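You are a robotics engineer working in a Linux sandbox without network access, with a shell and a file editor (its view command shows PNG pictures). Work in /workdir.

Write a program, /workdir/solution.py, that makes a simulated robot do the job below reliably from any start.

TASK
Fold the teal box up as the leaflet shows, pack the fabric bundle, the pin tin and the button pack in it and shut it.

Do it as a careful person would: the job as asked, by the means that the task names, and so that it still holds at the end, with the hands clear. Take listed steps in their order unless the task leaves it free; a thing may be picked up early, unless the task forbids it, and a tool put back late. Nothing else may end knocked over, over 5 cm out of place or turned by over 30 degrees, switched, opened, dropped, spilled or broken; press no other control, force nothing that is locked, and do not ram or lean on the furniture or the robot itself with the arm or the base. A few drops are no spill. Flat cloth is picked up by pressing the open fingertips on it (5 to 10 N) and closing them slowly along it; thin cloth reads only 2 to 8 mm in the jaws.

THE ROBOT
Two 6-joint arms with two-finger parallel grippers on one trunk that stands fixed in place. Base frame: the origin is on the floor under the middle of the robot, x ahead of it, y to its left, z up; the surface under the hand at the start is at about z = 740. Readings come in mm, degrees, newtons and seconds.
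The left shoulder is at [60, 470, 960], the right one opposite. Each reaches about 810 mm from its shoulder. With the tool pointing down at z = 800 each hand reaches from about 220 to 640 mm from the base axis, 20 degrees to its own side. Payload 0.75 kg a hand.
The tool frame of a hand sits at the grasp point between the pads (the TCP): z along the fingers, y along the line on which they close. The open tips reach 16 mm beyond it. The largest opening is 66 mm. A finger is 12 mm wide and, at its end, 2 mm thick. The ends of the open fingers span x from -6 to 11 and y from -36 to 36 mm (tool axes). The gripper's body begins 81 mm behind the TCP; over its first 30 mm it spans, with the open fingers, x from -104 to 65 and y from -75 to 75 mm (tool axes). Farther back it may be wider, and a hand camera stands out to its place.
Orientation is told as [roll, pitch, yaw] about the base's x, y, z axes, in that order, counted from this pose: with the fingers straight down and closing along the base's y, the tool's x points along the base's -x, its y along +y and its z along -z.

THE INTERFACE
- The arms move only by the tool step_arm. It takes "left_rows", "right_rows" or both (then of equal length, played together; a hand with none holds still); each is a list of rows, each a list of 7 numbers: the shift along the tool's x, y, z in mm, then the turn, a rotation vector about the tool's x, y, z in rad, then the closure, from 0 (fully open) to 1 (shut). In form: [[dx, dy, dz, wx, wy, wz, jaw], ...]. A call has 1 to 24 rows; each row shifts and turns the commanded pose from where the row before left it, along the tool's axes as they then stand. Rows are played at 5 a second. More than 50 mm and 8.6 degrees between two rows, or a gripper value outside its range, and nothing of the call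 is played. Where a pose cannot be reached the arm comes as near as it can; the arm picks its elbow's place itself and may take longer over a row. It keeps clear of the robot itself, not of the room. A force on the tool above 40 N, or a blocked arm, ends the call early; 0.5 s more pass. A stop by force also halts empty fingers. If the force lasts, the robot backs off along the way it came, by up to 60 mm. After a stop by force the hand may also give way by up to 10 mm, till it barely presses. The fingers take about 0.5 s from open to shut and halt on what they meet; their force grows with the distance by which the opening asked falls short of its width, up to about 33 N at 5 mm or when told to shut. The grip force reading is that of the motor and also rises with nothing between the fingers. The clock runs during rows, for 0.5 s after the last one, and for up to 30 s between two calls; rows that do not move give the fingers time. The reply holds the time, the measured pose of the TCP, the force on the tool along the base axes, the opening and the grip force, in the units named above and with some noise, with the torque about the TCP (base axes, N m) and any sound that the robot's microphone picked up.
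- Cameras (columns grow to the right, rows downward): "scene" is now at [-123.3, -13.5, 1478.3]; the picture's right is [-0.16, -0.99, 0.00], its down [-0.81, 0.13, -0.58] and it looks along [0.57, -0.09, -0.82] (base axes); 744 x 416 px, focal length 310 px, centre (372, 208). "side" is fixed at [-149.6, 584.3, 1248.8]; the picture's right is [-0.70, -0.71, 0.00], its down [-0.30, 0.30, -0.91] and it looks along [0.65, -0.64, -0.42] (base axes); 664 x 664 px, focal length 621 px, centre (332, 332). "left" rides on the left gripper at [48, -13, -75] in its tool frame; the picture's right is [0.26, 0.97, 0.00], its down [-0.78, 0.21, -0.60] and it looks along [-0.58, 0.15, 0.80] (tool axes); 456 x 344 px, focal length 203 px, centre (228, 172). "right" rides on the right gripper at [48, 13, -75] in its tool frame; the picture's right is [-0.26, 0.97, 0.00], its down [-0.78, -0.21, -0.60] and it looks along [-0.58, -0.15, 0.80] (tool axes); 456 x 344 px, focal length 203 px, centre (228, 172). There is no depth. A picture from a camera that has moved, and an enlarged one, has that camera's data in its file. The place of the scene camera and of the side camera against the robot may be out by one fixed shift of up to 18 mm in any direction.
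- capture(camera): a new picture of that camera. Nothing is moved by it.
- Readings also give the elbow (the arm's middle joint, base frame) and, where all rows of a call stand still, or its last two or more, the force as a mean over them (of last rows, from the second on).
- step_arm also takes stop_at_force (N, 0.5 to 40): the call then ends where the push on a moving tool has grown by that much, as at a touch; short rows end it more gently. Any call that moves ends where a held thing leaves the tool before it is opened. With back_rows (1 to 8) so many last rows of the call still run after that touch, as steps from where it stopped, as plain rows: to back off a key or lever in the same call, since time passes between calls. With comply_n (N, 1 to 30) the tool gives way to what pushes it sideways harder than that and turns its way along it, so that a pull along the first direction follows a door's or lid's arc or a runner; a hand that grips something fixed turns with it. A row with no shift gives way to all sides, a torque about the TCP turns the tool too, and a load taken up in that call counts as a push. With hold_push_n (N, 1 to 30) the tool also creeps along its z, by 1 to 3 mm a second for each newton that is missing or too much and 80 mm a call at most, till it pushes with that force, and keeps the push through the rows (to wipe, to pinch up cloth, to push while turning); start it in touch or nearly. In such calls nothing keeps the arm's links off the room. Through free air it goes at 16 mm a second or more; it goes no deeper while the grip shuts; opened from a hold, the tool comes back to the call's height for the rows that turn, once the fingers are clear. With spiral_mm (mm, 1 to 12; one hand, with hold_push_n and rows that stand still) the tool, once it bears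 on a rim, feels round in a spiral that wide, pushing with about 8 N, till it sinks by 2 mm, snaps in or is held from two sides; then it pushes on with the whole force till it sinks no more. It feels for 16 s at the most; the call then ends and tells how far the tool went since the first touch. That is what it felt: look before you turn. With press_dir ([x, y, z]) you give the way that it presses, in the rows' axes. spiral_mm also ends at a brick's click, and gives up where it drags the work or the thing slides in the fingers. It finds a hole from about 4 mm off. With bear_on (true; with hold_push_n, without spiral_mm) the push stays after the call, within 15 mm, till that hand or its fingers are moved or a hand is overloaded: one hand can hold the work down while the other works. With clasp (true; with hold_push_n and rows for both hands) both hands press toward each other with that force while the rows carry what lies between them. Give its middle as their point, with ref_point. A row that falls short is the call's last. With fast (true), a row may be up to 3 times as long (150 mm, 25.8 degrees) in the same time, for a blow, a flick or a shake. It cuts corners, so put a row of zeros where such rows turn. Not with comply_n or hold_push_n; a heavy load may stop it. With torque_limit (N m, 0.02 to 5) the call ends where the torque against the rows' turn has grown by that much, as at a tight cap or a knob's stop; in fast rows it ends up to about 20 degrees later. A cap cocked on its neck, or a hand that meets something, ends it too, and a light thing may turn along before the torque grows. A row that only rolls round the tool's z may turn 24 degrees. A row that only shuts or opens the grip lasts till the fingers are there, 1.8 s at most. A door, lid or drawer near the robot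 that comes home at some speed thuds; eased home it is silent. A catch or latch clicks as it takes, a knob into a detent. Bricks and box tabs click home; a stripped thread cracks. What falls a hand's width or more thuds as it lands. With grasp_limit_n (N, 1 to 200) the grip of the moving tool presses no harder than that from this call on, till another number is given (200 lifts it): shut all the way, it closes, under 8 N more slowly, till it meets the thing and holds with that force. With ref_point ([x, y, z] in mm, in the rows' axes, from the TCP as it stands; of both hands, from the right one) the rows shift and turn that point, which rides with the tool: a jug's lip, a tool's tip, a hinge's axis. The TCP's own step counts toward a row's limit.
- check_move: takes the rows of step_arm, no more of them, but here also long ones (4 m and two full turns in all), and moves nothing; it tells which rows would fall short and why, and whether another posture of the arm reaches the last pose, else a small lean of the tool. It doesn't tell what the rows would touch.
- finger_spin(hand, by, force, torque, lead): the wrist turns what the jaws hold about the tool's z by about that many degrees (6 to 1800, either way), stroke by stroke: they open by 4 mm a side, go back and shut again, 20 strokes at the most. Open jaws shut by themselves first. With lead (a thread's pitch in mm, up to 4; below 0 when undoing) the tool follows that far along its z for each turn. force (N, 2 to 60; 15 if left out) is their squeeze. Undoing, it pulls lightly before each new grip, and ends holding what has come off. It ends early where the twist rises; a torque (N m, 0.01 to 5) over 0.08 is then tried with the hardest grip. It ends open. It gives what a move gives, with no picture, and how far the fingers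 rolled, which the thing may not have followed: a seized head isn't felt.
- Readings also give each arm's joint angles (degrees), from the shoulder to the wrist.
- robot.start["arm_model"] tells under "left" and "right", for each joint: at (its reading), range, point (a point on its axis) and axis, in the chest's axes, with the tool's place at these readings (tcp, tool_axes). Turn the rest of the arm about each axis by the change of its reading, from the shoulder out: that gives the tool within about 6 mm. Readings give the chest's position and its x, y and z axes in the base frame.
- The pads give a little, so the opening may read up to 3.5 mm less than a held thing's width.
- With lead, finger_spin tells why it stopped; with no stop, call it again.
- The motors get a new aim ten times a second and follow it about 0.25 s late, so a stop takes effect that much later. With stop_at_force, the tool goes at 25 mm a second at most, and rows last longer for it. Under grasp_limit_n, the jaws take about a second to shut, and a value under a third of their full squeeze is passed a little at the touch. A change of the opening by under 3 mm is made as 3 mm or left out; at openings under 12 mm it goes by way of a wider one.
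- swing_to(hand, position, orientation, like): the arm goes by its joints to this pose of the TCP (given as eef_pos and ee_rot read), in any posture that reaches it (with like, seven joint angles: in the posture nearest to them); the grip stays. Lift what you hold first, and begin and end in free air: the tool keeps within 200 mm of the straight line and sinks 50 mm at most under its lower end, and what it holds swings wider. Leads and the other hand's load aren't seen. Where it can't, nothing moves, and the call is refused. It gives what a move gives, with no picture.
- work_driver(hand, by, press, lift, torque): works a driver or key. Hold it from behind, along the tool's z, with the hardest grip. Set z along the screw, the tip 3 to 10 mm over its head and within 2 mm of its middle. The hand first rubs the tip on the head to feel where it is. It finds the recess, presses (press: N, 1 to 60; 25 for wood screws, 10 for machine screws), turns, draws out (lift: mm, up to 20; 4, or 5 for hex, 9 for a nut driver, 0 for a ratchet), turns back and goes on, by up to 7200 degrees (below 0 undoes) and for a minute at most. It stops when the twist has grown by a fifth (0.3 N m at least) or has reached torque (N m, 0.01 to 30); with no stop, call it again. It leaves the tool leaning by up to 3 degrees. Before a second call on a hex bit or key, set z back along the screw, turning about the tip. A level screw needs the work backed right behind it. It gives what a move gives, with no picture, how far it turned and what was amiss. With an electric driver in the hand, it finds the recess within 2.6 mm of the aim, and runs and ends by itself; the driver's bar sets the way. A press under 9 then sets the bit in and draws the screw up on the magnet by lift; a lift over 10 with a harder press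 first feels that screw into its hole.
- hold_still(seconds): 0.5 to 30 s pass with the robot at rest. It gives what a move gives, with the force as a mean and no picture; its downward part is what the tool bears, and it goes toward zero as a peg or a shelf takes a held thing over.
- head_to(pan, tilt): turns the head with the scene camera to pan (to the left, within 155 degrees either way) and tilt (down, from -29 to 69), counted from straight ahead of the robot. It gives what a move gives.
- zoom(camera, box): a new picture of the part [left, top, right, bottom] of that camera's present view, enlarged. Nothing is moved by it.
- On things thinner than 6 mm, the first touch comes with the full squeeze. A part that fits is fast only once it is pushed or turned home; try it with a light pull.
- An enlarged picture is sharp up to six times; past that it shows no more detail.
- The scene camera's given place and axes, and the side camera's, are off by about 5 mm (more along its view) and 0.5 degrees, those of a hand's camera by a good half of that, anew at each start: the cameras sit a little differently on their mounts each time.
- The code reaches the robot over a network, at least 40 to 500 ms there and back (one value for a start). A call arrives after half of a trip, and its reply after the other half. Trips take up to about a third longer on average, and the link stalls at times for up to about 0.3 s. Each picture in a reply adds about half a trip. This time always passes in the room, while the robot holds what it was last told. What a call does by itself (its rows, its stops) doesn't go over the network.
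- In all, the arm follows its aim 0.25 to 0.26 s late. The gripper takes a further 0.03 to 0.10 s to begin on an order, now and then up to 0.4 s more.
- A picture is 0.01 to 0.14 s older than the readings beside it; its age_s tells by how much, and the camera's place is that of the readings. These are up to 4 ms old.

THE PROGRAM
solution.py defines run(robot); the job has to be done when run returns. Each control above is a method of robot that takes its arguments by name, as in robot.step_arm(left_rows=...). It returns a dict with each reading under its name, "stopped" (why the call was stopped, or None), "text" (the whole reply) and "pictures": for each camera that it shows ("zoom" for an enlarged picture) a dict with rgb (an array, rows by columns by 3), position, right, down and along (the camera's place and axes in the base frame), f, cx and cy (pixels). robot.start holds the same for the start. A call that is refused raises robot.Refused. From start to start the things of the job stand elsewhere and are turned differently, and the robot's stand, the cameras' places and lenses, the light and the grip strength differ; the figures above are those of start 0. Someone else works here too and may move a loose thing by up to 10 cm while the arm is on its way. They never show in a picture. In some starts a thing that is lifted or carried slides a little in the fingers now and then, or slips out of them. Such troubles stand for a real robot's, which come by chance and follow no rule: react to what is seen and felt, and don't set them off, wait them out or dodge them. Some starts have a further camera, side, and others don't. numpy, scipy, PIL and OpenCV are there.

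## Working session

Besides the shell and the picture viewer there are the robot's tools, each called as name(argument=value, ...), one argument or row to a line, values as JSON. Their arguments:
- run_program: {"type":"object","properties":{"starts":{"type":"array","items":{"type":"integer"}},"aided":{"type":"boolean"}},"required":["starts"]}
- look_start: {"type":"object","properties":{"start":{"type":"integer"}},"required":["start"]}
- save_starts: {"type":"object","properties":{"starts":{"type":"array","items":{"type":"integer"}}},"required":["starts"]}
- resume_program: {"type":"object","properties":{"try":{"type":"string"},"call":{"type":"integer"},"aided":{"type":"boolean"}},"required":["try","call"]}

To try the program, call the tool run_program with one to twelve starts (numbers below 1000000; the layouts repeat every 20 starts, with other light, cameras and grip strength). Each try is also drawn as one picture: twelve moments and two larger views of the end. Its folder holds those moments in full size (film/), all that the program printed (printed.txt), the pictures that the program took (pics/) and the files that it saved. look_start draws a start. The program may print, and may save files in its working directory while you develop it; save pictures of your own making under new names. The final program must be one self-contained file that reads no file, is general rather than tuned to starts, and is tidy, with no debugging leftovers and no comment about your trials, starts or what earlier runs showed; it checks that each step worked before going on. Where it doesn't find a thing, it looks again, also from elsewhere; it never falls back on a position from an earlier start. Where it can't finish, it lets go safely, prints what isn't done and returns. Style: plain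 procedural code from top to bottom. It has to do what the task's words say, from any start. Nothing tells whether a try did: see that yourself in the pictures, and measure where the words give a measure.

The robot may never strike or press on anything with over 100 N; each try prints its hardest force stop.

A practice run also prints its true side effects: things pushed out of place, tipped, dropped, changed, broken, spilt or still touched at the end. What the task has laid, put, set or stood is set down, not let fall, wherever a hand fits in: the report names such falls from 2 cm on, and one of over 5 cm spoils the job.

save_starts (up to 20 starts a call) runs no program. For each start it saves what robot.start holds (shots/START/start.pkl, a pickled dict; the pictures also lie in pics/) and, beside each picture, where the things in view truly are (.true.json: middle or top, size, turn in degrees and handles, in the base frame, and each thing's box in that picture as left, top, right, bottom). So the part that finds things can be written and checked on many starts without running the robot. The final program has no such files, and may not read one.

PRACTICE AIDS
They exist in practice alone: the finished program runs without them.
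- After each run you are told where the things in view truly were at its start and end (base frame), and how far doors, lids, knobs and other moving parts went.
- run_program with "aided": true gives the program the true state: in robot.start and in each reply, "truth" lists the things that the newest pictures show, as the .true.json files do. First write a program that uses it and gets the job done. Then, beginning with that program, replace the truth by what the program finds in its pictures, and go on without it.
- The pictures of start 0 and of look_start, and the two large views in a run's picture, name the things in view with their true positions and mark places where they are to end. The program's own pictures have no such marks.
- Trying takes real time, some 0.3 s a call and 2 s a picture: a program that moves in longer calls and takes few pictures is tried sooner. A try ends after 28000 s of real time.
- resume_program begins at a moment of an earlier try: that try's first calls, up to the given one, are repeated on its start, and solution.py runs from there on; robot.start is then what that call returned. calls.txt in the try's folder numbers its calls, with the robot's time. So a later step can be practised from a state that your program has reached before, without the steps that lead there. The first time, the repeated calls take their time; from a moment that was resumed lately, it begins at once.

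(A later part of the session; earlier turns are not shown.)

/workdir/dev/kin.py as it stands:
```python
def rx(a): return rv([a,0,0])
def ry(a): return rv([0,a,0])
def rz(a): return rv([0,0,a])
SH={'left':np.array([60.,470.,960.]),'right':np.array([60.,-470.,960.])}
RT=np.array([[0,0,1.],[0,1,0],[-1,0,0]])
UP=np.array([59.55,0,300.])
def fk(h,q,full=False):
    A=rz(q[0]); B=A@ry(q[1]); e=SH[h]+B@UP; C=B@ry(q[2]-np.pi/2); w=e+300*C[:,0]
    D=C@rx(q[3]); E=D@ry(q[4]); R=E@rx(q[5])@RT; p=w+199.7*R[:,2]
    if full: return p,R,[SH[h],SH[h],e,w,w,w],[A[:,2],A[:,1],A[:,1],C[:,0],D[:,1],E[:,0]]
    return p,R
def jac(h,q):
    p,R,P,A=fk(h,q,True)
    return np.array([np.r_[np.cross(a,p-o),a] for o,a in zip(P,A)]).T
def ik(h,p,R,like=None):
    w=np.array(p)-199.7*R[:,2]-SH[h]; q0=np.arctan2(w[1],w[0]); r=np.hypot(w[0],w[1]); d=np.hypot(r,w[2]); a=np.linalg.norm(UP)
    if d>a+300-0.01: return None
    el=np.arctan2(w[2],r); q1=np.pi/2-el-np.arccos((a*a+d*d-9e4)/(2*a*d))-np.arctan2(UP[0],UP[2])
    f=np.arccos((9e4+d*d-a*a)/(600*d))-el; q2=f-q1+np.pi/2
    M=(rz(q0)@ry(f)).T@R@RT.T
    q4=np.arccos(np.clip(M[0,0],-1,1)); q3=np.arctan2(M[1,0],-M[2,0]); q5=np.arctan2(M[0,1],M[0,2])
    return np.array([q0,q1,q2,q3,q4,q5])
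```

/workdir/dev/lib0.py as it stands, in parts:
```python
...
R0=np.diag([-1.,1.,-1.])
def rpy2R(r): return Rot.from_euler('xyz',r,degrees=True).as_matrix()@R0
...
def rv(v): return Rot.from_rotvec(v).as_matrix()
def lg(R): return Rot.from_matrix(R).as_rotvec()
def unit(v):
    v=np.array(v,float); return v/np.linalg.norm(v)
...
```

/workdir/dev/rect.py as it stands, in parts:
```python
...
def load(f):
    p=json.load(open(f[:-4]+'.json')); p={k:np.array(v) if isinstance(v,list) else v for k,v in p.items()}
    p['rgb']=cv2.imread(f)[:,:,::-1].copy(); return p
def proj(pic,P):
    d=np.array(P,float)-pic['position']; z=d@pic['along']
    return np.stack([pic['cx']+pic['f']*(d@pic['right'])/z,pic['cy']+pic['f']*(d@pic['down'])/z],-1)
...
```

```bash
cd /workdir; cat > dev/vis.py <<'E'
from scipy.optimize import least_squares
from scipy import ndimage
HALF=[(0,-193),(27,-193),(29.3,-196.3),(60.3,-196.3),(63,-193),(75.7,-193),(78.6,-138.7),(83,-138.7),(83,-86.6),(85,-86.6),(85,-143),(120.3,-143),(130.3,-123),(130.3,-84),(132.5,-84),(132.5,83.7),(130.3,83.7),(130.3,121.4),(120.3,141.7),(85,141.7),(85,84),(81.5,84),(81.5,137.8),(77.2,137.8),(77.2,143.6),(84,145.2),(91.8,149),(103.3,161.3),(111.8,175),(120,191.6),(120,277.4),(78,293.8),(77.5,301.5),(72.3,301.5),(60.7,343.8),(0,343.8)]
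OUT=np.array(HALF+[(-x,y) for x,y in HALF[-2:0:-1]],float)
def make_sdf():
    m=np.zeros((4*700,4*440),np.uint8)
    cv2.fillPoly(m,[np.round(((OUT+[220,280])*4)*16).astype(np.int32)],1,shift=4)
    for s in (-1,1):
        cv2.fillPoly(m,[np.round((np.array([(26.4*s,-82.4),(63.1*s,-82.4),(63.1*s,-77.8),(26.4*s,-77.8)])+[220,280])*64).astype(np.int32)],0,shift=4)
    return (cv2.distanceTransform(1-m,cv2.DIST_L2,5)-cv2.distanceTransform(m,cv2.DIST_L2,5))/4
SDF=make_sdf()
def sdf(xy): return ndimage.map_coordinates(SDF,[(xy[:,1]+280)*4,(xy[:,0]+220)*4],order=1,mode='nearest')
def tealness(rgb):
    a=cv2.GaussianBlur(rgb.astype(np.float32),(0,0),0.7)
    return ((a[...,1]+a[...,2])/2-a[...,0])/(a.mean(2)+20),a
def edge_points(pic):
    t,a=tealness(pic['rgb'])
    m=((t>0.25)&(a[...,1]>0.85*a[...,2])&(a[...,2]>0.7*a[...,1])).astype(np.uint8)
    n,lab,st,_=cv2.connectedComponentsWithStats(m)
    if n<2: return np.zeros((0,2))
    m=np.isin(lab,[k for k in range(1,n) if st[k,4]>0.15*st[1:,4].max()]).astype(np.uint8)
    cs,_=cv2.findContours(m,cv2.RETR_LIST,cv2.CHAIN_APPROX_NONE)
    P=np.concatenate([c[:,0] for c in cs]).astype(float)
    H,W=m.shape; P=P[(P[:,0]>5)&(P[:,0]<W-6)&(P[:,1]>5)&(P[:,1]<H-6)]
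    g=cv2.GaussianBlur(m.astype(np.float32),(0,0),1.5); gy,gx=np.gradient(g)
    ij=P[:,1].astype(int),P[:,0].astype(int); N=-np.c_[gx[ij],gy[ij]]; N/=np.linalg.norm(N,axis=1,keepdims=True)+1e-9
    s=np.arange(-4,4.1,0.5); Q=P[:,None]+N[:,None]*s[:,None]
    smp=lambda im: ndimage.map_coordinates(im,[Q[...,1],Q[...,0]],order=1)
    c=smp((a[...,1]+a[...,2])/2-a[...,0]); red=smp(a[...,0]); gr=smp(a[...,1])
    ok=(red[:,-1]>gr[:,0]*0.9)&(c[:,0]-c[:,-1]>12)
    w=np.clip((c-c[:,-1:])/(c[:,:1]-c[:,-1:]+1e-6),0,1)
    off=s[0]+0.5*(w.sum(1)-0.5)
    return (P+N*off[:,None])[ok]+0.5
def cam_axes(pic): return np.array([pic['right'],pic['down'],pic['along']]).T
def rays(pic,uv): return np.c_[(uv[:,0]-pic['cx'])/pic['f'],(uv[:,1]-pic['cy'])/pic['f'],np.ones(len(uv))]
def fit_cam(pic,c,yaw):
    uv=edge_points(pic); d=rays(pic,uv); A=cam_axes(pic); B=rz(yaw)
    def res(x):
        D=d@(rv(x[3:]/300)@A).T; o=pic['position']+x[:3]
        t=(743-o[2])/D[:,2]; P=o+D*t[:,None]
        return np.r_[sdf(((P-c)@B)[:,:2])*pic['f']/t,x*0.03]
    x=np.zeros(6)
    for sc in (10,3,0.7):
        o=least_squares(res,x,loss='cauchy',f_scale=sc,diff_step=None,jac=lambda x:np.array([(res(x+e*0.3)-res(x-e*0.3))/0.6 for e in np.eye(6)]).T); x=o.x
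    r=res(x)[:-6]
    return x[:3],x[3:]/300,np.median(abs(r)),np.mean(abs(r)<1),len(r),uv,np.sqrt(np.diag(np.linalg.inv(o.jac.T@o.jac)))
E
cat > dev/a2.py <<'E'
for f in ('lib0','kin','vis'): exec(open(f'dev/{f}.py').read())
for run,c,yaw in [('005_start13',[395,-23,743],175),('005_start6',[403,-74,743],-171)]:
    L=pickle.load(open(f'runs/{run}/log.pkl','rb')); out=[]
    for l in L:
        if l['tag'][-3:]!='pic': continue
        h=l['tag'][:-3]; pic=l['pic'][h]; r=l['r']; p=np.array(r[h+'_eef_pos']); R=rpy2R(r[h+'_ee_rot'])
        try: dp,w,med,inl,n,uv,sd=fit_cam(pic,np.array(c,float),np.radians(yaw))
        except Exception as e: print(e); continue
        tip=p+16*R[:,2]; dt=pic['position']+dp+rv(w)@(tip-pic['position'])-tip
        q=ik(h,p,R)
        print(h[0],np.degrees(q).round(0),'dtip',dt,'tool',R.T@dt,'rot',np.degrees(w),'tool',R.T@np.degrees(w),'%.2f %.2f %d'%(med,inl,n),sd.max().round(1))
        out.append((h,q,dt,w,med,inl,n,sd.max(),ik(h,*l['cmd'][h])))
    pickle.dump(out,open(f'runs/{run}/cal.pkl','wb'))
E
python3 dev/a2.py | head -46
```

```text
r [ 24.  17. 125.  64.  27. -47.] dtip [ 9.9 26.   2. ] tool [-14.3  19.4  14. ] rot [-4.3 -0.3 -9.8] tool [ 7.2 -3.4  7.1] 0.78 0.54 315 1.4
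r [ 52.  16. 114. -30.  41.  60.] dtip [ 11.  -17.8  -1.7] tool [ -5.1 -19.3   6.5] rot [-2.   3.2 -3.6] tool [2.4 4.  2.4] 0.18 0.99 287 0.8
r [ 44.  35.  76. -28.  67. 127.] dtip [  1.  -17.7  -1.2] tool [-15.9  -5.3   6. ] rot [-1.   4.1 -2.3] tool [ 4.8 -0.1  0.7] 0.24 1.00 220 1.3
r [ 59.  40.  71. -11.  97. 112.] dtip [  4.9 -14.3  10.2] tool [-16.6  -7.5  -2.1] rot [-1.3  4.9 -1.9] tool [ 4.9  2.2 -0.7] 0.25 0.98 275 0.8
r [ 45.  -0. 128.   3.  26.  84.] dtip [  7.6 -13.6  -4. ] tool [-14.7  -6.4   1.2] rot [-0.6  4.5 -1.9] tool [3.4 1.8 3. ] 0.19 0.98 502 0.6
r [51. 43. 56. 22. 78. 16.] dtip [ 8.7 -9.9  6.2] tool [ -1.8  -9.7 -10.7] rot [0.3 5.  1.1] tool [-2.7  4.4  0.3] 0.28 0.91 493 0.8
r [ 36.  43.  55.  -7. 101.  -9.] dtip [ 6.2 -4.9  2.3] tool [-0.2 -7.9 -1.9] rot [ 0.8  6.  -1. ] tool [-4.8  3.7 -0.9] 0.25 0.95 431 1.3
r [ 43.  19. 109.  21.  49.  20.] dtip [ 6.  -6.7  2.8] tool [-4.4 -6.5 -5.2] rot [ 0.8  4.5 -0.9] tool [-1.7  3.9  1.9] 0.27 0.93 853 0.3
r [ 42.  22.  88. -10.  71.  26.] dtip [ 4.5 -6.2 -0.8] tool [-2.1 -7.1  2. ] rot [-0.8  4.7 -1.8] tool [-0.7  5.   1.1] 0.17 0.99 252 1.6
r [27. 31. 74. 19. 71. 83.] dtip [ 3.2 -8.1  2.6] tool [-7.5 -0.6 -5.3] rot [1.5 4.4 0.5] tool [3.1 3.4 0.8] 0.24 0.96 533 0.7
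r [ 33.  23. 106.  23.  44. -35.] dtip [ 6.1 -1.1  3.7] tool [-3.8 -4.7 -3.9] rot [ 1.7  4.8 -0.8] tool [-4.5  1.3  2.3] 0.22 0.98 413 0.6
r [ 28.  15. 121.  50.  44.  21.] dtip [ 9.5 -1.4  6.3] tool [-6.4  6.6 -6.8] rot [ 3.1  3.5 -0.6] tool [-1.5  3.9  2.2] 0.25 0.95 665 0.4
r [ 49.  44.  53. -12.  83.  52.] dtip [  6.7 -14.3  -0.1] tool [ -6.8 -13.9   2.9] rot [-0.3  5.1 -0.7] tool [0.5 5.1 0. ] 0.27 0.93 472 1.0
r [40. 38. 88.  5. 81. -1.] dtip [ 3.6 -3.5  5.9] tool [ 2.2 -4.5 -5.9] rot [ 0.4  4.8 -1.7] tool [-3.8  3.4  0.2] 0.22 0.98 519 0.3
r [ 66.  23. 104. -29.  49.  43.] dtip [ 12.4 -17.7  -1. ] tool [  3.3 -20.4   6.4] rot [-2.3  3.3 -3.3] tool [0.3 4.7 2. ] 0.32 0.93 501 0.5
r [ 59.  42.  57. -31.  84. 136.] dtip [  3.1 -19.7  -0.9] tool [-17.9  -4.5   7.8] rot [-1.7  4.2 -2. ] tool [ 4.9 -0.7 -0.2] 0.25 0.93 391 0.9
r [ 64.  30. 100. -37.  69.  41.] dtip [  8.7 -17.9   3. ] tool [  5.5 -17.1   9.1] rot [-2.1  3.3 -3.8] tool [-0.6  5.4  0.7] 0.29 0.94 491 0.5
r [ 51.  29.  79. -37.  87.  44.] dtip [ 7.9 -5.  -5.6] tool [-4.7 -1.6  9.7] rot [-3.5  4.4 -4.4] tool [ 2.8  6.6 -0.2] 0.20 0.93 258 1.7
r [ 49.  49.  50. -26. 101.  77.] dtip [  3.6 -13.6   3.6] tool [ -9.5 -10.    4.5] rot [-0.5  4.8 -1.8] tool [ 2.8  4.1 -1.1] 0.29 0.92 434 0.5
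r [ 44.  45.  69. -14.  99. -24.] dtip [ 2.7 -4.6  3.3] tool [ 4.8 -4.  -0.7] rot [-0.4  5.5 -2.4] tool [-5.5  2.2 -0.9] 0.24 0.99 514 0.5
r [ 44.  42.  73.  -8. 101.  57.] dtip [ 4.7 -8.2  7.3] tool [ -5.  -10.4  -3.3] rot [-0.3  4.9 -1.9] tool [ 1.2  5.1 -0.8] 0.19 0.99 341 0.7
r [ 34.   3. 121.  37.  51.  42.] dtip [ 4.9 -3.5  5. ] tool [-3.8  1.6 -6.6] rot [ 2.   3.8 -0.2] tool [-0.2  4.   1.7] 0.29 0.89 591 0.7
l [-48.  25. 111. -16.  18. -23.] dtip [-2.3 -1.8 -1. ] tool [ 2.3 -1.8  1.1] rot [ 1.8 -0.6 -2.3] tool [-1.1  0.6  2.7] 0.36 0.95 603 0.3
l [-68.  40.  65.  19.  78. -88.] dtip [ 3.4 -1.5  1. ] tool [-3.  -2.3 -0.2] rot [ 2.2 -1.4 -1.4] tool [-1.3 -2.1  1.7] 0.27 0.91 419 0.6
l [-58.  22. 124.  54.  22. -83.] dtip [ 1.8 -2.2  0.7] tool [-2.6 -1.3  0.5] rot [ 2.1 -1.4 -1.8] tool [-1.4 -0.6  2.7] 0.42 0.84 452 0.4
l [-52.  50.  47.  -0.  57. -49.] dtip [-2.5  0.7 -1.3] tool [2.7 0.8 0.2] rot [ 1.9 -2.1 -1.5] tool [-1.4 -1.2  2.6] 0.29 0.97 434 1.4
l [-41.  49.  61. -18.  56. -50.] dtip [-1.4 -0.2 -1.2] tool [1.3 0.7 1.1] rot [ 2.  -1.4 -2. ] tool [-1.6 -1.1  2.4] 0.31 1.00 389 1.1
l [-33.  28.  88. -22.  50. -29.] dtip [-2.8 -1.1 -0.3] tool [ 3.  -0.5  0.5] rot [ 1.9 -0.9 -2.1] tool [-1.7 -0.3  2.4] 0.32 1.00 490 1.2
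l [-34.  31.  69. -17.  65. -46.] dtip [-0.7 -0.1  0. ] tool [ 0.7  0.1 -0. ] rot [ 1.9 -0.8 -1.6] tool [-1.7 -0.6  1.9] 0.30 0.99 390 2.9
l [-55.  20.  89.  19.  73. -31.] dtip [ 0.3 -1.   2. ] tool [-0.9 -0.1 -2.1] rot [ 2.4 -1.  -1.3] tool [-2.4 -0.1  1.6] 0.31 0.99 341 1.2
l [-47.  46.  68.  14.  72. -65.] dtip [2.1 0.6 1.4] tool [-2.4  0.3 -1. ] rot [ 1.1 -0.9 -2. ] tool [-0.6 -1.5  1.9] 0.29 0.96 336 0.9
l [-56.  56.  38. -12.  92. -36.] dtip [ 0.6  0.9 -1.2] tool [-0.5  1.2  1. ] rot [ 1.6 -1.1 -1.6] tool [-2.2 -0.3  1.2] 0.32 0.94 1026 0.3
l [-53.  60.  38.   9.  94. -65.] dtip [2.4 0.1 1.1] tool [-2.4 -0.1 -1.1] rot [ 1.9 -0.7 -1.3] tool [-1.7 -1.4  1. ] 0.32 0.97 477 0.5
l [-44.  35.  84. -27.  71. -71.] dtip [ 1.2  1.9 -1.4] tool [-2.5  0.7  0.3] rot [ 0.9 -0.7 -2.4] tool [-1.3 -1.3  1.9] 0.29 0.95 419 0.9
l [-64.  22.  99.   4.  22. -89.] dtip [-0.3 -0.8 -1.4] tool [0.7 0.3 1.4] rot [ 2.  -1.7 -1.9] tool [-1.  -0.8  3. ] 0.23 0.95 532 0.5
l [-64.  27.  86.  -3.  36. -95.] dtip [ 0.2  0.1 -2. ] tool [-0.4  1.   1.7] rot [ 2.  -1.9 -1.8] tool [-0.9 -1.4  2.8] 0.29 0.95 597 0.5
l [-55.  57.  37.   8. 114. -65.] dtip [ 1.9 -0.4  2.1] tool [-1.6  0.4 -2.3] rot [ 1.5 -0.6 -1.1] tool [-1.4 -1.3  0.5] 0.23 0.97 378 1.3
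l [-48.  42.  66.  -9.  76. -71.] dtip [ 1.9  0.6 -0.8] tool [-2.  -0.3  0.4] rot [ 1.9 -0.9 -2. ] tool [-1.6 -1.6  1.7] 0.29 0.99 466 0.7
l [-51.  54.  38.  15. 102. -91.] dtip [ 4.9 -1.2  1.7] tool [-3.3 -3.7 -1.8] rot [ 2.2 -0.  -0.7] tool [-1.4 -1.6  0.7] 0.25 0.98 348 0.9
l [ -54.   40.   83.   14.   26. -123.] dtip [ 1.1 -0.4 -0.2] tool [-0.3 -0.9  0.7] rot [ 2.2 -1.5 -2. ] tool [-0.1 -1.2  3.1] 0.29 0.95 489 0.7
l [-46.  59.  39. -15.  91. -63.] dtip [ 1.8  0.9 -1. ] tool [-2.2  0.2  0.3] rot [ 1.7 -0.8 -1.7] tool [-1.8 -1.3  1.2] 0.28 0.99 524 0.5
l [-44.  44.  52. -10. 109.  -9.] dtip [-0.5  1.   2.1] tool [ 1.8  0.3 -1.5] rot [ 1.6 -0.5 -1.5] tool [-2.1  0.6  0.6] 0.28 0.93 677 0.9
l [-61.  29.  92.  24.  65. -97.] dtip [ 3.8 -1.8  2.1] tool [-3.3 -3.  -1.1] rot [ 2.3 -1.3 -1.8] tool [-0.8 -2.3  2.1] 0.29 0.98 295 0.6
l [-65.  52.  55.  14.  79. -60.] dtip [ 2.7 -0.4  0.6] tool [-2.8  0.1 -0.2] rot [ 2.  -1.1 -1.5] tool [-1.9 -1.1  1.6] 0.29 0.92 459 0.4
r [ 25.  18. 125.  64.  26. -46.] dtip [5.  0.4 3.5] tool [-5.8  0.4 -1.7] rot [1.4 1.6 1. ] tool [-1.8  1.4  0.3] 0.33 0.95 276 0.8
r [ 52.  17. 114. -31.  41.  61.] dtip [ 6.3 -8.9  3. ] tool [ -4.6 -10.3   0.1] rot [-1.6  1.1 -1.2] tool [1.6 1.5 0.4] 0.30 0.95 309 0.6
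```

```bash
cd /workdir; cat > dev/a3.py <<'E'
for f in ('lib0','kin','vis'): exec(open(f'dev/{f}.py').read())
np.set_printoptions(precision=2)
def grav(h,q):
    p,R,P,A=fk(h,q,True)
    pts=[(1,(P[1]+P[2])/2,0.8),(2,(P[2]+P[3])/2,0.9),(4,P[3]+70*R[:,2],0.3),(5,P[3]+105*R[:,2]-10*R[:,0],0.6)]
    return np.array([sum(A[j]@np.cross(c-P[j],[0,0,-9.81*m])/1000 for k,c,m in pts if k>=j) for j in range(6)])
for run in ['005_start13','005_start6']:
  O=pickle.load(open(f'runs/{run}/cal.pkl','rb'))
  for h in ('right','left'):
    D=[o for o in O if o[0]==h and o[5]>0.8]
    for name in ('off','off+cam','off+cam+box','+flex','+back','+dir'):
        A=[];b=[];W=[]
        for _,q,dt,w,med,inl,n,sd,qc in D:
            p,R=fk(h,q); tip=p+16*R[:,2]; J=jac(h,q); J[:3]+=np.cross(J[3:].T,16*R[:,2]).T
            J=J*np.pi/180; cols=[J]
            g=grav(h,q)
            if name!='off':
                cam=p+R@[48,0,-75]
                cols+=[np.r_[R,0*R]*0.5,np.r_[np.cross(R.T,tip-cam).T,R]*np.pi/180*0.1]
            if name not in('off','off+cam'):
                cols+=[np.r_[np.eye(3)[:,:2],np.zeros((3,2))]*0.2,np.r_[np.cross([0,0,1],tip-[400,-50,740]),0,0,1][:,None]*np.pi/180*0.1]
            if name in('+flex','+back','+dir'): cols+=[(J*g*[0,0.1,0.2,0.5,0.5,0])[:,1:5]]
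            if name in('+back','+dir'): cols+=[(J*np.tanh(g/0.03)*0.3)[:,3:6]]
            if name in('+dir',): cols+=[(J*np.tanh(np.degrees(qc-q)/0.2)*0.3)]
            s=np.r_[[1/max(sd,0.7)]*3,[150/max(sd,0.7)]*3]
            A.append(np.concatenate(cols,1)); b.append(np.r_[dt,w]); W.append(s)
        A=np.concatenate(A);b=np.concatenate(b);W=np.concatenate(W)
        x=np.linalg.solve((A.T*W**2)@A+np.eye(A.shape[1])/9,(A.T*W**2)@b)
        r=(b-A@x).reshape(-1,6); r[:,3:]*=57.3
        print(run,h,name,'rms',r.std(0),'x',x)
E
python3 dev/a3.py
```

```text
005_start13 right off rms [2.59 4.35 2.39 0.6  0.53 0.4 ] x [-2.52  1.1  -2.2   2.83  4.22 -2.37]
005_start13 right off+cam rms [1.88 3.38 1.96 0.62 0.42 0.37] x [-2.18  1.06 -1.84  2.85  4.1  -2.1  -9.77 -3.24 -3.76 -2.73  3.53  0.33]
005_start13 right off+cam+box rms [1.37 2.1  1.51 0.62 0.25 0.31] x [-2.14  0.3  -0.62  3.27  3.96 -1.08 -8.52 -2.44 -2.37 -2.96  0.39  0.3  15.43 14.78 12.48]
005_start13 right +flex rms [1.28 2.08 1.56 0.6  0.29 0.3 ] x [-2.15  0.94 -0.38  3.33  4.   -1.18 -8.19 -2.88 -3.92 -2.85  0.05  0.36 13.11 12.09 11.97 -0.47 -0.76 -1.12 -0.17]
005_start13 right +back rms [1.27 2.02 1.55 0.61 0.3  0.32] x [-2.14  0.93 -0.32  3.31  4.01 -1.19 -8.3  -2.96 -3.69 -2.94 -0.1   0.38 12.98 12.   11.75 -0.46 -0.89 -0.84 -0.94 -0.06  0.4   0.36]
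005_start13 right +dir rms [1.27 1.86 1.48 0.62 0.3  0.33] x [-2.15  1.2  -0.75  3.17  4.08 -1.32 -8.2  -3.07 -3.42 -2.26  0.11  0.38 10.9   9.61 11.24 -0.65 -0.62 -0.91 -1.08 -0.04  0.44  0.55 -0.31  0.31  0.38 -0.96 -0.12  0.05]
005_start13 left off rms [1.54 1.24 0.91 0.31 0.27 0.15] x [-0.46  0.51 -0.9   1.77  1.03  0.86]
005_start13 left off+cam rms [0.86 0.66 0.79 0.3  0.25 0.16] x [-0.3   0.54 -0.63  1.68  1.07  0.92  1.37 -5.93 -3.04 -0.82 -2.79  1.09]
005_start13 left off+cam+box rms [0.82 0.54 0.67 0.3  0.25 0.16] x [-0.29  0.37 -0.35  1.69  1.04  0.92  1.82 -5.18 -2.67 -0.27 -3.01  0.96  3.84 -5.82 -0.17]
005_start13 left +flex rms [0.77 0.58 0.67 0.29 0.27 0.16] x [-0.28  0.84 -0.77  1.67  0.98  0.94  1.91 -5.36 -3.35 -0.72 -2.74  0.99  2.71 -4.17  0.05 -0.45  0.47 -0.69 -0.05]
005_start13 left +back rms [0.71 0.59 0.67 0.3  0.27 0.13] x [-0.28  0.88 -0.89  1.62  1.01  0.91  1.83 -5.38 -3.53 -1.15 -3.05  0.99  2.61 -3.92 -0.25 -0.49  0.66 -0.5  -1.5  -0.12  0.62 -0.73]
005_start13 left +dir rms [0.71 0.56 0.68 0.3  0.27 0.12] x [-0.3   0.94 -0.95  1.59  1.    0.91  1.66 -5.26 -3.64 -1.09 -3.    0.97  2.38 -3.56 -0.28 -0.53  0.7  -0.67 -1.68 -0.09  0.62 -0.8  -0.05  0.04 -0.03 -0.19 -0.2  -0.18]
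005_start6 right off rms [1.66 2.74 1.48 0.23 0.26 0.23] x [-0.93  0.27 -1.07  0.25  2.37 -0.81]
005_start6 right off+cam rms [1.06 1.39 0.86 0.16 0.19 0.23] x [-0.64  0.46 -0.93  0.3   2.2  -0.63 -7.42 -4.12 -6.03 -0.7   3.95  0.63]
005_start6 right off+cam+box rms [0.97 0.6  0.6  0.12 0.19 0.17] x [-0.65  0.02 -0.22  0.48  2.09 -0.27 -6.85 -3.75 -5.33 -0.74  2.44  0.6   8.83  9.28  4.76]
005_start6 right +flex rms [1.   0.59 0.47 0.11 0.21 0.17] x [-0.65  0.43 -0.13  0.51  2.17 -0.32 -6.67 -3.88 -5.84 -0.78  2.05  0.62  7.41  7.59  4.57 -0.34 -0.41 -0.21 -0.02]
005_start6 right +back rms [0.98 0.57 0.45 0.13 0.21 0.17] x [-0.65  0.43 -0.08  0.49  2.18 -0.33 -6.78 -3.94 -5.76 -0.91  1.92  0.63  7.39  7.64  4.36 -0.32 -0.53  0.1  -0.62 -0.1   0.3   0.11]
005_start6 right +dir rms [0.95 0.54 0.48 0.13 0.21 0.14] x [-0.65  0.6  -0.26  0.47  2.17 -0.37 -6.82 -3.86 -6.11 -0.75  2.16  0.61  6.19  6.32  3.86 -0.45 -0.41 -0.16 -0.57 -0.17  0.32  0.21 -0.24  0.18  0.24 -0.28  0.06 -0.31]
005_start6 left off rms [2.29 2.25 1.63 0.33 0.88 0.29] x [-2.65 -0.39  0.96  4.31 -4.16  6.99]
005_start6 left off+cam rms [2.16 2.21 1.67 0.33 0.85 0.3 ] x [-2.45 -0.1   0.65  4.2  -3.93  7.13  4.69 -0.76 -1.64  1.47 -3.87  0.84]
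005_start6 left off+cam+box rms [1.83 0.97 1.38 0.29 0.69 0.24] x [-2.43  0.26 -0.03  4.26 -3.86  8.08  1.02 -0.54 -1.84 -0.13 -1.65  0.9  -8.8   9.85 10.48]
005_start6 left +flex rms [1.93 0.96 1.34 0.27 0.66 0.22] x [-2.45 -0.15  0.36  4.27 -3.78  8.03  0.9  -0.42 -1.75  0.85 -2.28  0.87 -7.05  7.29 10.09  0.39 -0.34  1.18 -0.71]
005_start6 left +back rms [1.95 0.97 1.32 0.28 0.65 0.2 ] x [-2.44 -0.16  0.37  4.22 -3.79  8.06  0.88 -0.51 -1.72  0.93 -2.57  0.89 -6.94  7.09 10.19  0.39 -0.34  0.   -0.39  0.42 -0.16 -0.54]
005_start6 left +dir rms [1.7  0.85 1.24 0.29 0.67 0.24] x [-2.44 -0.38  0.58  4.16 -3.84  8.09  0.67 -0.67 -0.69  0.58 -2.68  0.92 -6.04  5.68 10.3   0.46 -0.36 -0.57 -0.49  0.5  -0.07 -0.56  0.33 -0.12 -0.21 -0.19  0.05 -0.07]
```

```bash
cd /workdir; cat > dev/a3.py <<'E'
for f in ('lib0','kin','vis'): exec(open(f'dev/{f}.py').read())
np.set_printoptions(precision=2)
def grav(h,q):
    p,R,P,A=fk(h,q,True)
    pts=[(1,(P[1]+P[2])/2,0.8),(2,(P[2]+P[3])/2,0.9),(4,P[3]+70*R[:,2],0.3),(5,P[3]+105*R[:,2]-10*R[:,0],0.6)]
    return np.array([sum(A[j]@np.cross(c-P[j],[0,0,-9.81*m])/1000 for k,c,m in pts if k>=j) for j in range(6)])
G=dict(off=[4]*6,camt=[3]*3,camr=[.4]*3,baset=[20]*3,baser=[1]*3,flex=[.3,.5,1,1],back=[.5]*3,dir=[.3]*6,gain=[2]*6,len=[3]*3, ecc=[1]*12)
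def model(h,q,qc,v):
    g=grav(h,q); z=lambda k: v.get(k,np.zeros(len(G[k])))
    dq=z('off')+np.r_[0,z('flex')*g[1:5],0]+np.r_[0,0,0,z('back')*np.tanh(g[3:]/0.03)]+z('dir')*np.tanh(np.degrees(qc-q)/0.2)+z('gain')*(q-[0.8*(1 if h=='right' else -1),.6,1.4,0,1.2,0])+z('ecc')[:6]*np.sin(q)+z('ecc')[6:]*np.cos(q)
    p,R,P,A=fk(h,q+np.radians(dq),True)
    p=p+z('len')[0]*unit(P[2]-P[1])+z('len')[1]*A[3]+z('len')[2]*R[:,2]
    B=rv(np.radians(z('baser'))); p=B@(p-[400,0,800])+[400,0,800]+z('baset'); R=B@R
    cam=p+R@([48,13 if h=='right' else -13,-75]+z('camt')); R2=R@rv(np.radians(z('camr')))
    return cam-R2@[48,13 if h=='right' else -13,-91],R2
for run in ['005_start13','005_start6']:
  O=pickle.load(open(f'runs/{run}/cal.pkl','rb'))
  for h in ('right','left'):
    D=[o for o in O if o[0]==h and o[5]>0.8]
    for ks in (['off','camt','camr','baset'],['off','camt','camr','baset','baser'],['off','camt','camr','baset','flex','back'],['off','camt','camr','baset','gain'],['off','camt','camr','baset','dir'],['off','camt','camr','baset','len'],['off','camt','camr','baset','ecc'],['off','camt','camr','baset','gain','flex','dir','back']):
        sig=np.concatenate([G[k] for k in ks]); idx=np.cumsum([0]+[len(G[k]) for k in ks])
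        un=lambda x:{k:(x*sig)[idx[i]:idx[i+1]] for i,k in enumerate(ks)}
        def res(x,raw=False):
            v=un(x); out=[]
            for _,q,dt,w,med,inl,n,sd,qc in D:
                p,R=fk(h,q); t,Q=model(h,q,qc,v)
                out.append(np.r_[p+16*R[:,2]+dt-t,lg(rv(w)@R@Q.T)*(57.3 if raw else 200)]/(1 if raw else max(sd,0.5)))
            return np.array(out) if raw else np.r_[np.ravel(out),x]
        o=least_squares(res,np.zeros(len(sig)),loss='soft_l1',f_scale=2)
        print(run,h,'cost %.0f'%o.cost,'mad',np.median(abs(res(o.x,True)),0)*1.48,*[f'{k}={x}' for k,x in un(o.x).items() if k!='camr' and (len(ks)==4 or k not in('camt',))])
E
python3 dev/a3.py
```

```text
005_start13 right cost 82 mad [0.56 0.87 1.02 0.21 0.25 0.22] off=[-0.82  0.11  0.07  3.3   3.66 -0.91] camt=[-4.22 -1.81 -0.11] baset=[14.62 -2.97  2.17]
005_start13 right cost 78 mad [0.89 0.64 1.06 0.18 0.23 0.2 ] off=[-1.04 -0.25  0.03  3.19  3.74 -0.87] baset=[11.99 -1.99 -1.21] baser=[-0.09  0.39  0.2 ]
005_start13 right cost 79 mad [0.75 0.67 0.91 0.25 0.25 0.2 ] off=[-0.82  0.05  0.56  3.34  3.69 -0.91] baset=[14.67 -2.91  2.26] flex=[ 0.01 -0.16 -0.29 -0.14] back=[ 0.11  0.06 -0.06]
005_start13 right cost 80 mad [0.61 0.82 0.99 0.2  0.29 0.18] off=[-0.81  0.38 -0.21  3.3   3.66 -0.89] baset=[14.06 -3.69  2.8 ] gain=[-0.25  0.02  0.14 -0.02  0.18 -0.03]
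005_start13 right cost 78 mad [0.75 0.69 0.92 0.23 0.26 0.18] off=[-0.83  0.2  -0.09  3.28  3.72 -0.94] baset=[14.27 -3.19  2.2 ] dir=[-0.05  0.02  0.08 -0.07  0.02 -0.01]
005_start13 right cost 81 mad [0.43 0.83 1.1  0.22 0.24 0.2 ] off=[-0.82  0.17  0.03  3.31  3.65 -0.9 ] baset=[14.21 -3.41  3.35] len=[-0.41  0.94  0.02]
005_start13 right cost 78 mad [0.5  0.79 0.93 0.23 0.29 0.19] off=[-1.27  0.19 -0.56  3.38  3.53 -0.95] baset=[14.03 -3.34  2.62] ecc=[ 0.19  0.09  0.47 -0.03  0.2   0.01  0.46  0.11 -0.12 -0.09 -0.09  0.04]
005_start13 right cost 74 mad [0.67 0.55 0.94 0.24 0.21 0.18] off=[-0.83 -0.81  1.22  3.31  3.77 -0.91] baset=[14.56 -2.87  1.51] gain=[-0.09 -0.72 -0.23 -0.07  0.25 -0.03] flex=[ 0.11 -0.34 -0.46  0.54] dir=[-0.04  0.02  0.07 -0.06 -0.01  0.  ] back=[ 0.1   0.03 -0.03]
005_start13 left cost 52 mad [0.5  0.58 0.66 0.22 0.16 0.16] off=[-0.22  0.08 -0.1   1.75  1.08  1.04] camt=[ 0.94 -2.3  -1.51] baset=[ 0.87 -2.68 -1.63]
005_start13 left cost 33 mad [0.42 0.42 0.28 0.15 0.16 0.09] off=[-0.25  0.5  -0.16  1.49  0.98  1.02] baset=[ 2.08 -2.23  2.32] baser=[ 0.02 -0.64 -0.03]
005_start13 left cost 48 mad [0.35 0.35 0.6  0.24 0.26 0.09] off=[-0.24  0.39 -0.55  1.66  1.02  1.01] baset=[ 1.11 -2.14 -1.05] flex=[-0.02  0.12 -0.16 -0.74] back=[-0.04  0.16 -0.16]
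005_start13 left cost 50 mad [0.53 0.55 0.56 0.21 0.15 0.13] off=[-0.18 -0.06 -0.02  1.73  1.09  0.87] baset=[ 0.9  -2.96 -2.18] gain=[ 0.08  0.02 -0.05  0.03 -0.07 -0.17]
005_start13 left cost 51 mad [0.52 0.52 0.57 0.21 0.17 0.15] off=[-0.21  0.04 -0.07  1.74  1.09  1.05] baset=[ 0.85 -2.8  -1.72] dir=[ 0.02  0.02  0.   -0.01 -0.02 -0.02]
005_start13 left cost 51 mad [0.48 0.53 0.55 0.22 0.17 0.17] off=[-0.19 -0.   -0.06  1.76  1.12  1.06] baset=[ 0.99 -3.11 -2.68] len=[ 0.49 -0.55 -0.78]
005_start13 left cost 48 mad [0.44 0.53 0.56 0.21 0.16 0.1 ] off=[-0.57  0.03 -0.11  1.04  1.39  1.16] baset=[ 0.86 -2.97 -2.35] ecc=[-0.26 -0.05  0.08  0.15 -0.35  0.01  0.29 -0.08  0.09  0.71 -0.11 -0.2 ]
005_start13 left cost 44 mad [0.49 0.46 0.61 0.2  0.22 0.1 ] off=[-0.22  0.83 -1.38  1.69  1.02  0.86] baset=[ 0.77 -1.89 -0.95] gain=[ 0.03  0.26  0.13 -0.22 -0.36 -0.15] flex=[-0.07  0.32 -0.48 -1.13] dir=[-0.01  0.01 -0.01 -0.03 -0.02 -0.01] back=[-0.04  0.03 -0.08]
005_start6 right cost 39 mad [0.58 0.48 0.55 0.09 0.13 0.16] off=[-0.27 -0.3   0.25  0.46  2.03 -0.29] camt=[-3.38 -1.91 -2.76] baset=[ 6.25  0.89 -0.55]
005_start6 right cost 37 mad [0.74 0.59 0.34 0.11 0.12 0.16] off=[-0.3  -0.38  0.24  0.57  2.04 -0.28] baset=[ 5.87  0.72 -1.54] baser=[-0.17 -0.06  0.09]
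005_start6 right cost 36 mad [0.61 0.48 0.46 0.06 0.11 0.15] off=[-0.24 -0.64  0.71  0.49  2.04 -0.27] baset=[ 6.71  1.18 -1.35] flex=[ 0.03 -0.1  -0.13 -0.42] back=[ 0.04  0.08 -0.05]
005_start6 right cost 32 mad [0.61 0.47 0.34 0.06 0.13 0.13] off=[-0.21 -0.4   0.21  0.5   2.18 -0.15] baset=[ 6.88  0.84 -1.45] gain=[ 0.03  0.38  0.23 -0.09  0.25 -0.15]
005_start6 right cost 36 mad [0.67 0.4  0.63 0.12 0.14 0.15] off=[-0.26 -0.24  0.18  0.48  2.03 -0.26] baset=[ 6.21  0.81 -0.37] dir=[-0.03  0.02  0.06 -0.02  0.05 -0.09]
005_start6 right cost 38 mad [0.63 0.64 0.41 0.1  0.14 0.16] off=[-0.26 -0.3   0.23  0.47  2.05 -0.29] baset=[ 5.63  0.28 -0.32] len=[ 0.53  0.68 -1.2 ]
005_start6 right cost 31 mad [0.54 0.44 0.25 0.07 0.16 0.1 ] off=[-0.87 -0.48  0.03  0.45  2.36 -0.27] baset=[ 6.9   0.93 -1.56] ecc=[ 0.53  0.35  0.26 -0.1  -0.09 -0.13  0.43 -0.17 -0.23  0.05 -0.29  0.14]
005_start6 right cost 29 mad [0.51 0.43 0.32 0.07 0.16 0.14] off=[-0.22  0.13  0.24  0.5   2.18 -0.16] baset=[ 6.95  1.09 -1.21] gain=[ 0.14  0.72  0.19 -0.09  0.29 -0.13] flex=[-0.07  0.   -0.21  0.04] dir=[-0.04  0.02  0.04 -0.01  0.01 -0.04] back=[ 0.05  0.06 -0.04]
005_start6 left cost 64 mad [0.71 0.6  0.37 0.16 0.11 0.15] off=[-1.35  0.47 -0.49  4.19 -3.88  8.07] camt=[-0.33 -0.48  0.08] baset=[-12.69  -1.68  -0.42]
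005_start6 left cost 57 mad [0.59 0.54 0.31 0.17 0.16 0.1 ] off=[-1.5  -0.08 -0.44  4.08 -3.85  8.05] baset=[-11.99   0.68  -5.45] baser=[0.6  0.06 0.13]
005_start6 left cost 62 mad [0.6  0.67 0.25 0.14 0.16 0.14] off=[-1.38  0.46 -0.33  4.13 -3.82  8.05] baset=[-12.47  -1.65  -0.15] flex=[ 0.   -0.04 -0.29 -0.31] back=[ 0.08  0.07 -0.17]
005_start6 left cost 62 mad [0.64 0.43 0.28 0.19 0.15 0.14] off=[-1.36  0.47 -0.55  4.19 -3.79  7.99] baset=[-12.82  -1.69  -0.29] gain=[ 0.    0.17  0.12 -0.17 -0.02 -0.08]
005_start6 left cost 61 mad [0.38 0.42 0.46 0.25 0.18 0.1 ] off=[-1.37  0.4  -0.42  4.12 -3.88  8.07] baset=[-12.53  -1.74  -0.44] dir=[ 0.04  0.02  0.01 -0.09 -0.02 -0.03]
005_start6 left cost 64 mad [0.64 0.68 0.32 0.16 0.12 0.13] off=[-1.34  0.41 -0.45  4.19 -3.86  8.08] baset=[-12.81  -1.69  -1.04] len=[ 0.51 -0.16  0.09]
005_start6 left cost 61 mad [0.52 0.49 0.3  0.15 0.15 0.12] off=[-1.69  0.56 -0.64  4.02 -3.54  7.88] baset=[-12.87  -1.69  -0.25] ecc=[-0.28  0.09  0.13 -0.13 -0.29 -0.22  0.19 -0.16 -0.09  0.19 -0.14  0.05]
005_start6 left cost 57 mad [0.6  0.34 0.35 0.16 0.21 0.15] off=[-1.38  1.23 -1.47  4.12 -3.92  8.  ] baset=[-13.17  -1.1    0.97] gain=[-0.29  0.36  0.25 -0.   -0.19 -0.09] flex=[-0.06  0.22 -0.37 -0.62] dir=[ 0.06  0.   -0.01 -0.06 -0.   -0.04] back=[ 0.1  -0.02 -0.12]
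```

```bash
cd /workdir
cat > dev/a4.py <<'E'
for f in ('lib0','kin','vis'): exec(open(f'dev/{f}.py').read())
np.set_printoptions(precision=2)
def grav(h,q):
    p,R,P,A=fk(h,q,True)
    pts=[(1,(P[1]+P[2])/2,0.8),(2,(P[2]+P[3])/2,0.9),(4,P[3]+70*R[:,2],0.3),(5,P[3]+105*R[:,2]-10*R[:,0],0.6)]
    return np.array([sum(A[j]@np.cross(c-P[j],[0,0,-9.81*m])/1000 for k,c,m in pts if k>=j) for j in range(6)])
for run in ['005_start13','005_start6']:
  L=pickle.load(open(f'runs/{run}/log.pkl','rb'))
  for h in ('right','left'):
    E=[];G=[];DQ=[];prev=None;DC=[];pc=None
    for l in L:
        if l['tag']!=h: continue
        r=l['r']; q=ik(h,r[h+'_eef_pos'],rpy2R(r[h+'_ee_rot'])); qc=ik(h,*l['cmd'][h])
        E.append(np.degrees(qc-q)); G.append(grav(h,q)); DQ.append(np.degrees(q-prev) if prev is not None else 0*q); prev=q
    E=np.array(E)[::2];G=np.array(G)[::2];DQ=np.array(DQ)[::2]
    print(run,h)
    for j in range(6):
        m=abs(DQ[:,j])>3; s=np.sign(DQ[m,j]); g=G[m,j]
        A=np.c_[s*0+1,s,g,s*abs(g)] if j in(1,2,3,4) else np.c_[s*0+1,s]
        c=np.linalg.lstsq(A,E[m,j],rcond=None)[0]
        print(j,c,'res %.2f'%(E[m,j]-A@c).std(),'g %.1f..%.1f'%(g.min(),g.max()))
        if j in(1,2) and run=='005_start13' and h=='left': print(np.c_[DQ[m,j],g,E[m,j]][np.argsort(s*g)].T)
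# where does the error vanish
C={'r13':('right',[-0.82,0.11,0.07,3.3,3.66,-0.91],[14.62,-2.97,2.17]),'l13':('left',[-0.22,0.08,-0.1,1.75,1.08,1.04],[0.87,-2.68,-1.63]),'r6':('right',[-0.27,-0.3,0.25,0.46,2.03,-0.29],[6.25,0.89,-0.55]),'l6':('left',[-1.35,0.47,-0.49,4.19,-3.88,8.07],[-12.69,-1.68,-0.42])}
for k,(h,o,b) in C.items():
    s=1 if h=='left' else -1
    for p in ([350,s*200,1000],[400,s*200,800],[400,s*470,800],[400,0,760]):
        q=ik(h,p,R0); print(k,p,fk(h,q+np.radians(o))[0]+b-p)
E
python3 dev/a4.py
```

```text
005_start13 right
0 [0.09 0.16] res 0.08 g 0.0..0.0
1 [-0.36  0.69  0.06  0.03] res 0.32 g 4.8..9.4
2 [ 0.3  -0.37 -0.14  0.27] res 0.25 g 2.9..4.0
3 [-0.47  0.43  0.74 -0.7 ] res 0.20 g -0.3..0.5
4 [ 0.05  0.61 -0.77 -1.24] res 0.22 g -0.4..0.4
5 [0.24 0.22] res 0.30 g -0.0..0.0
005_start13 left
0 [-0.06  0.2 ] res 0.07 g 0.0..0.0
1 [ 1.49  0.29 -0.24  0.11] res 0.56 g 6.2..10.1
[[-14.94 -19.68 -14.51 -25.32 -19.26 -14.52 -12.41 -12.24 -19.11   6.24   4.37  14.54  25.87  21.88  29.41  12.84   9.95   4.31  18.99  28.17]
 [  9.1    9.04   8.89   8.14   7.99   7.63   7.53   7.21   6.18   8.19   8.6    8.96   9.11   9.66   9.72   9.78  10.    10.04  10.05  10.11]
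 [ -2.35  -1.97  -1.99  -1.9   -1.89   0.59  -1.91  -1.74  -1.35   0.41   0.81   0.45   0.7    0.76   0.54   0.78  -0.26   0.     0.78   0.49]]
2 [ 0.44  0.8  -0.13 -0.05] res 0.44 g 2.6..4.3
[[-76.68 -19.82 -15.44 -30.28 -45.09 -45.55  -3.75 -27.7  -35.53 -49.75 -19.48  60.52  43.52  38.25  13.83  42.51  37.48  22.89  23.36  13.51  17.06]
 [  4.35   4.16   4.08   3.92   3.83   3.82   3.78   3.77   3.75   3.61   3.58   2.61   3.37   3.38   3.65   3.71   3.77   3.79   3.85   3.9    3.98]
 [ -0.86  -1.2   -0.57   0.68  -1.19  -0.82   0.19  -1.12  -1.32  -0.63  -0.84   0.85   0.69   0.25   0.85   0.61   0.37   0.57   0.53   0.58   0.56]]
3 [-0.36  0.37 -0.46 -0.51] res 0.31 g -0.3..0.3
4 [-0.19  0.2  -0.5   0.38] res 0.38 g -0.4..0.5
5 [0.15 0.06] res 0.32 g -0.0..0.0
005_start6 right
0 [0.07 0.15] res 0.07 g 0.0..0.0
1 [-1.12  0.6   0.13  0.01] res 0.27 g 4.8..9.4
2 [ 0.09 -0.27 -0.01  0.25] res 0.27 g 2.9..4.0
3 [-0.31  0.39  0.32 -0.57] res 0.26 g -0.3..0.5
4 [-0.02  0.51 -0.63 -0.64] res 0.28 g -0.4..0.4
5 [0.18 0.21] res 0.31 g -0.0..0.0
005_start6 left
0 [0.01 0.19] res 0.08 g 0.0..0.0
1 [ 1.48  0.75 -0.22  0.06] res 0.53 g 6.2..10.1
2 [ 1.09 -0.32 -0.34  0.27] res 0.34 g 2.6..4.3
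3 [-0.16  0.37  0.01 -0.66] res 0.26 g -0.3..0.3
4 [-0.06  0.49 -0.02 -0.06] res 0.30 g -0.4..0.5
5 [0.18 0.07] res 0.28 g -0.0..0.0
r13 [350, -200, 1000] [ 1.2  -7.33  1.82]
r13 [400, -200, 800] [ 2.16 -8.62  1.71]
r13 [400, -470, 800] [1.3  0.33 1.88]
r13 [400, 0, 760] [  4.34 -11.93   1.46]
l13 [350, 200, 1000] [ 1.58  2.84 -1.54]
l13 [400, 200, 800] [ 0.28  1.8  -1.74]
l13 [400, 470, 800] [-2.31  0.05 -1.69]
l13 [400, 0, 760] [ 1.78  2.29 -1.82]
r6 [350, -200, 1000] [ 0.29 -4.99  0.36]
r6 [400, -200, 800] [ 0.49 -4.62  0.83]
r6 [400, -470, 800] [-1.85  0.4   0.5 ]
r6 [400, 0, 760] [ 2.91 -5.68  1.36]
l6 [350, 200, 1000] [ 2.27 -9.49 -0.17]
l6 [400, 200, 800] [ -0.22 -11.54  -1.24]
l6 [400, 470, 800] [ 3.52 -1.42 -0.89]
l6 [400, 0, 760] [ -4.42 -13.75  -1.79]
```

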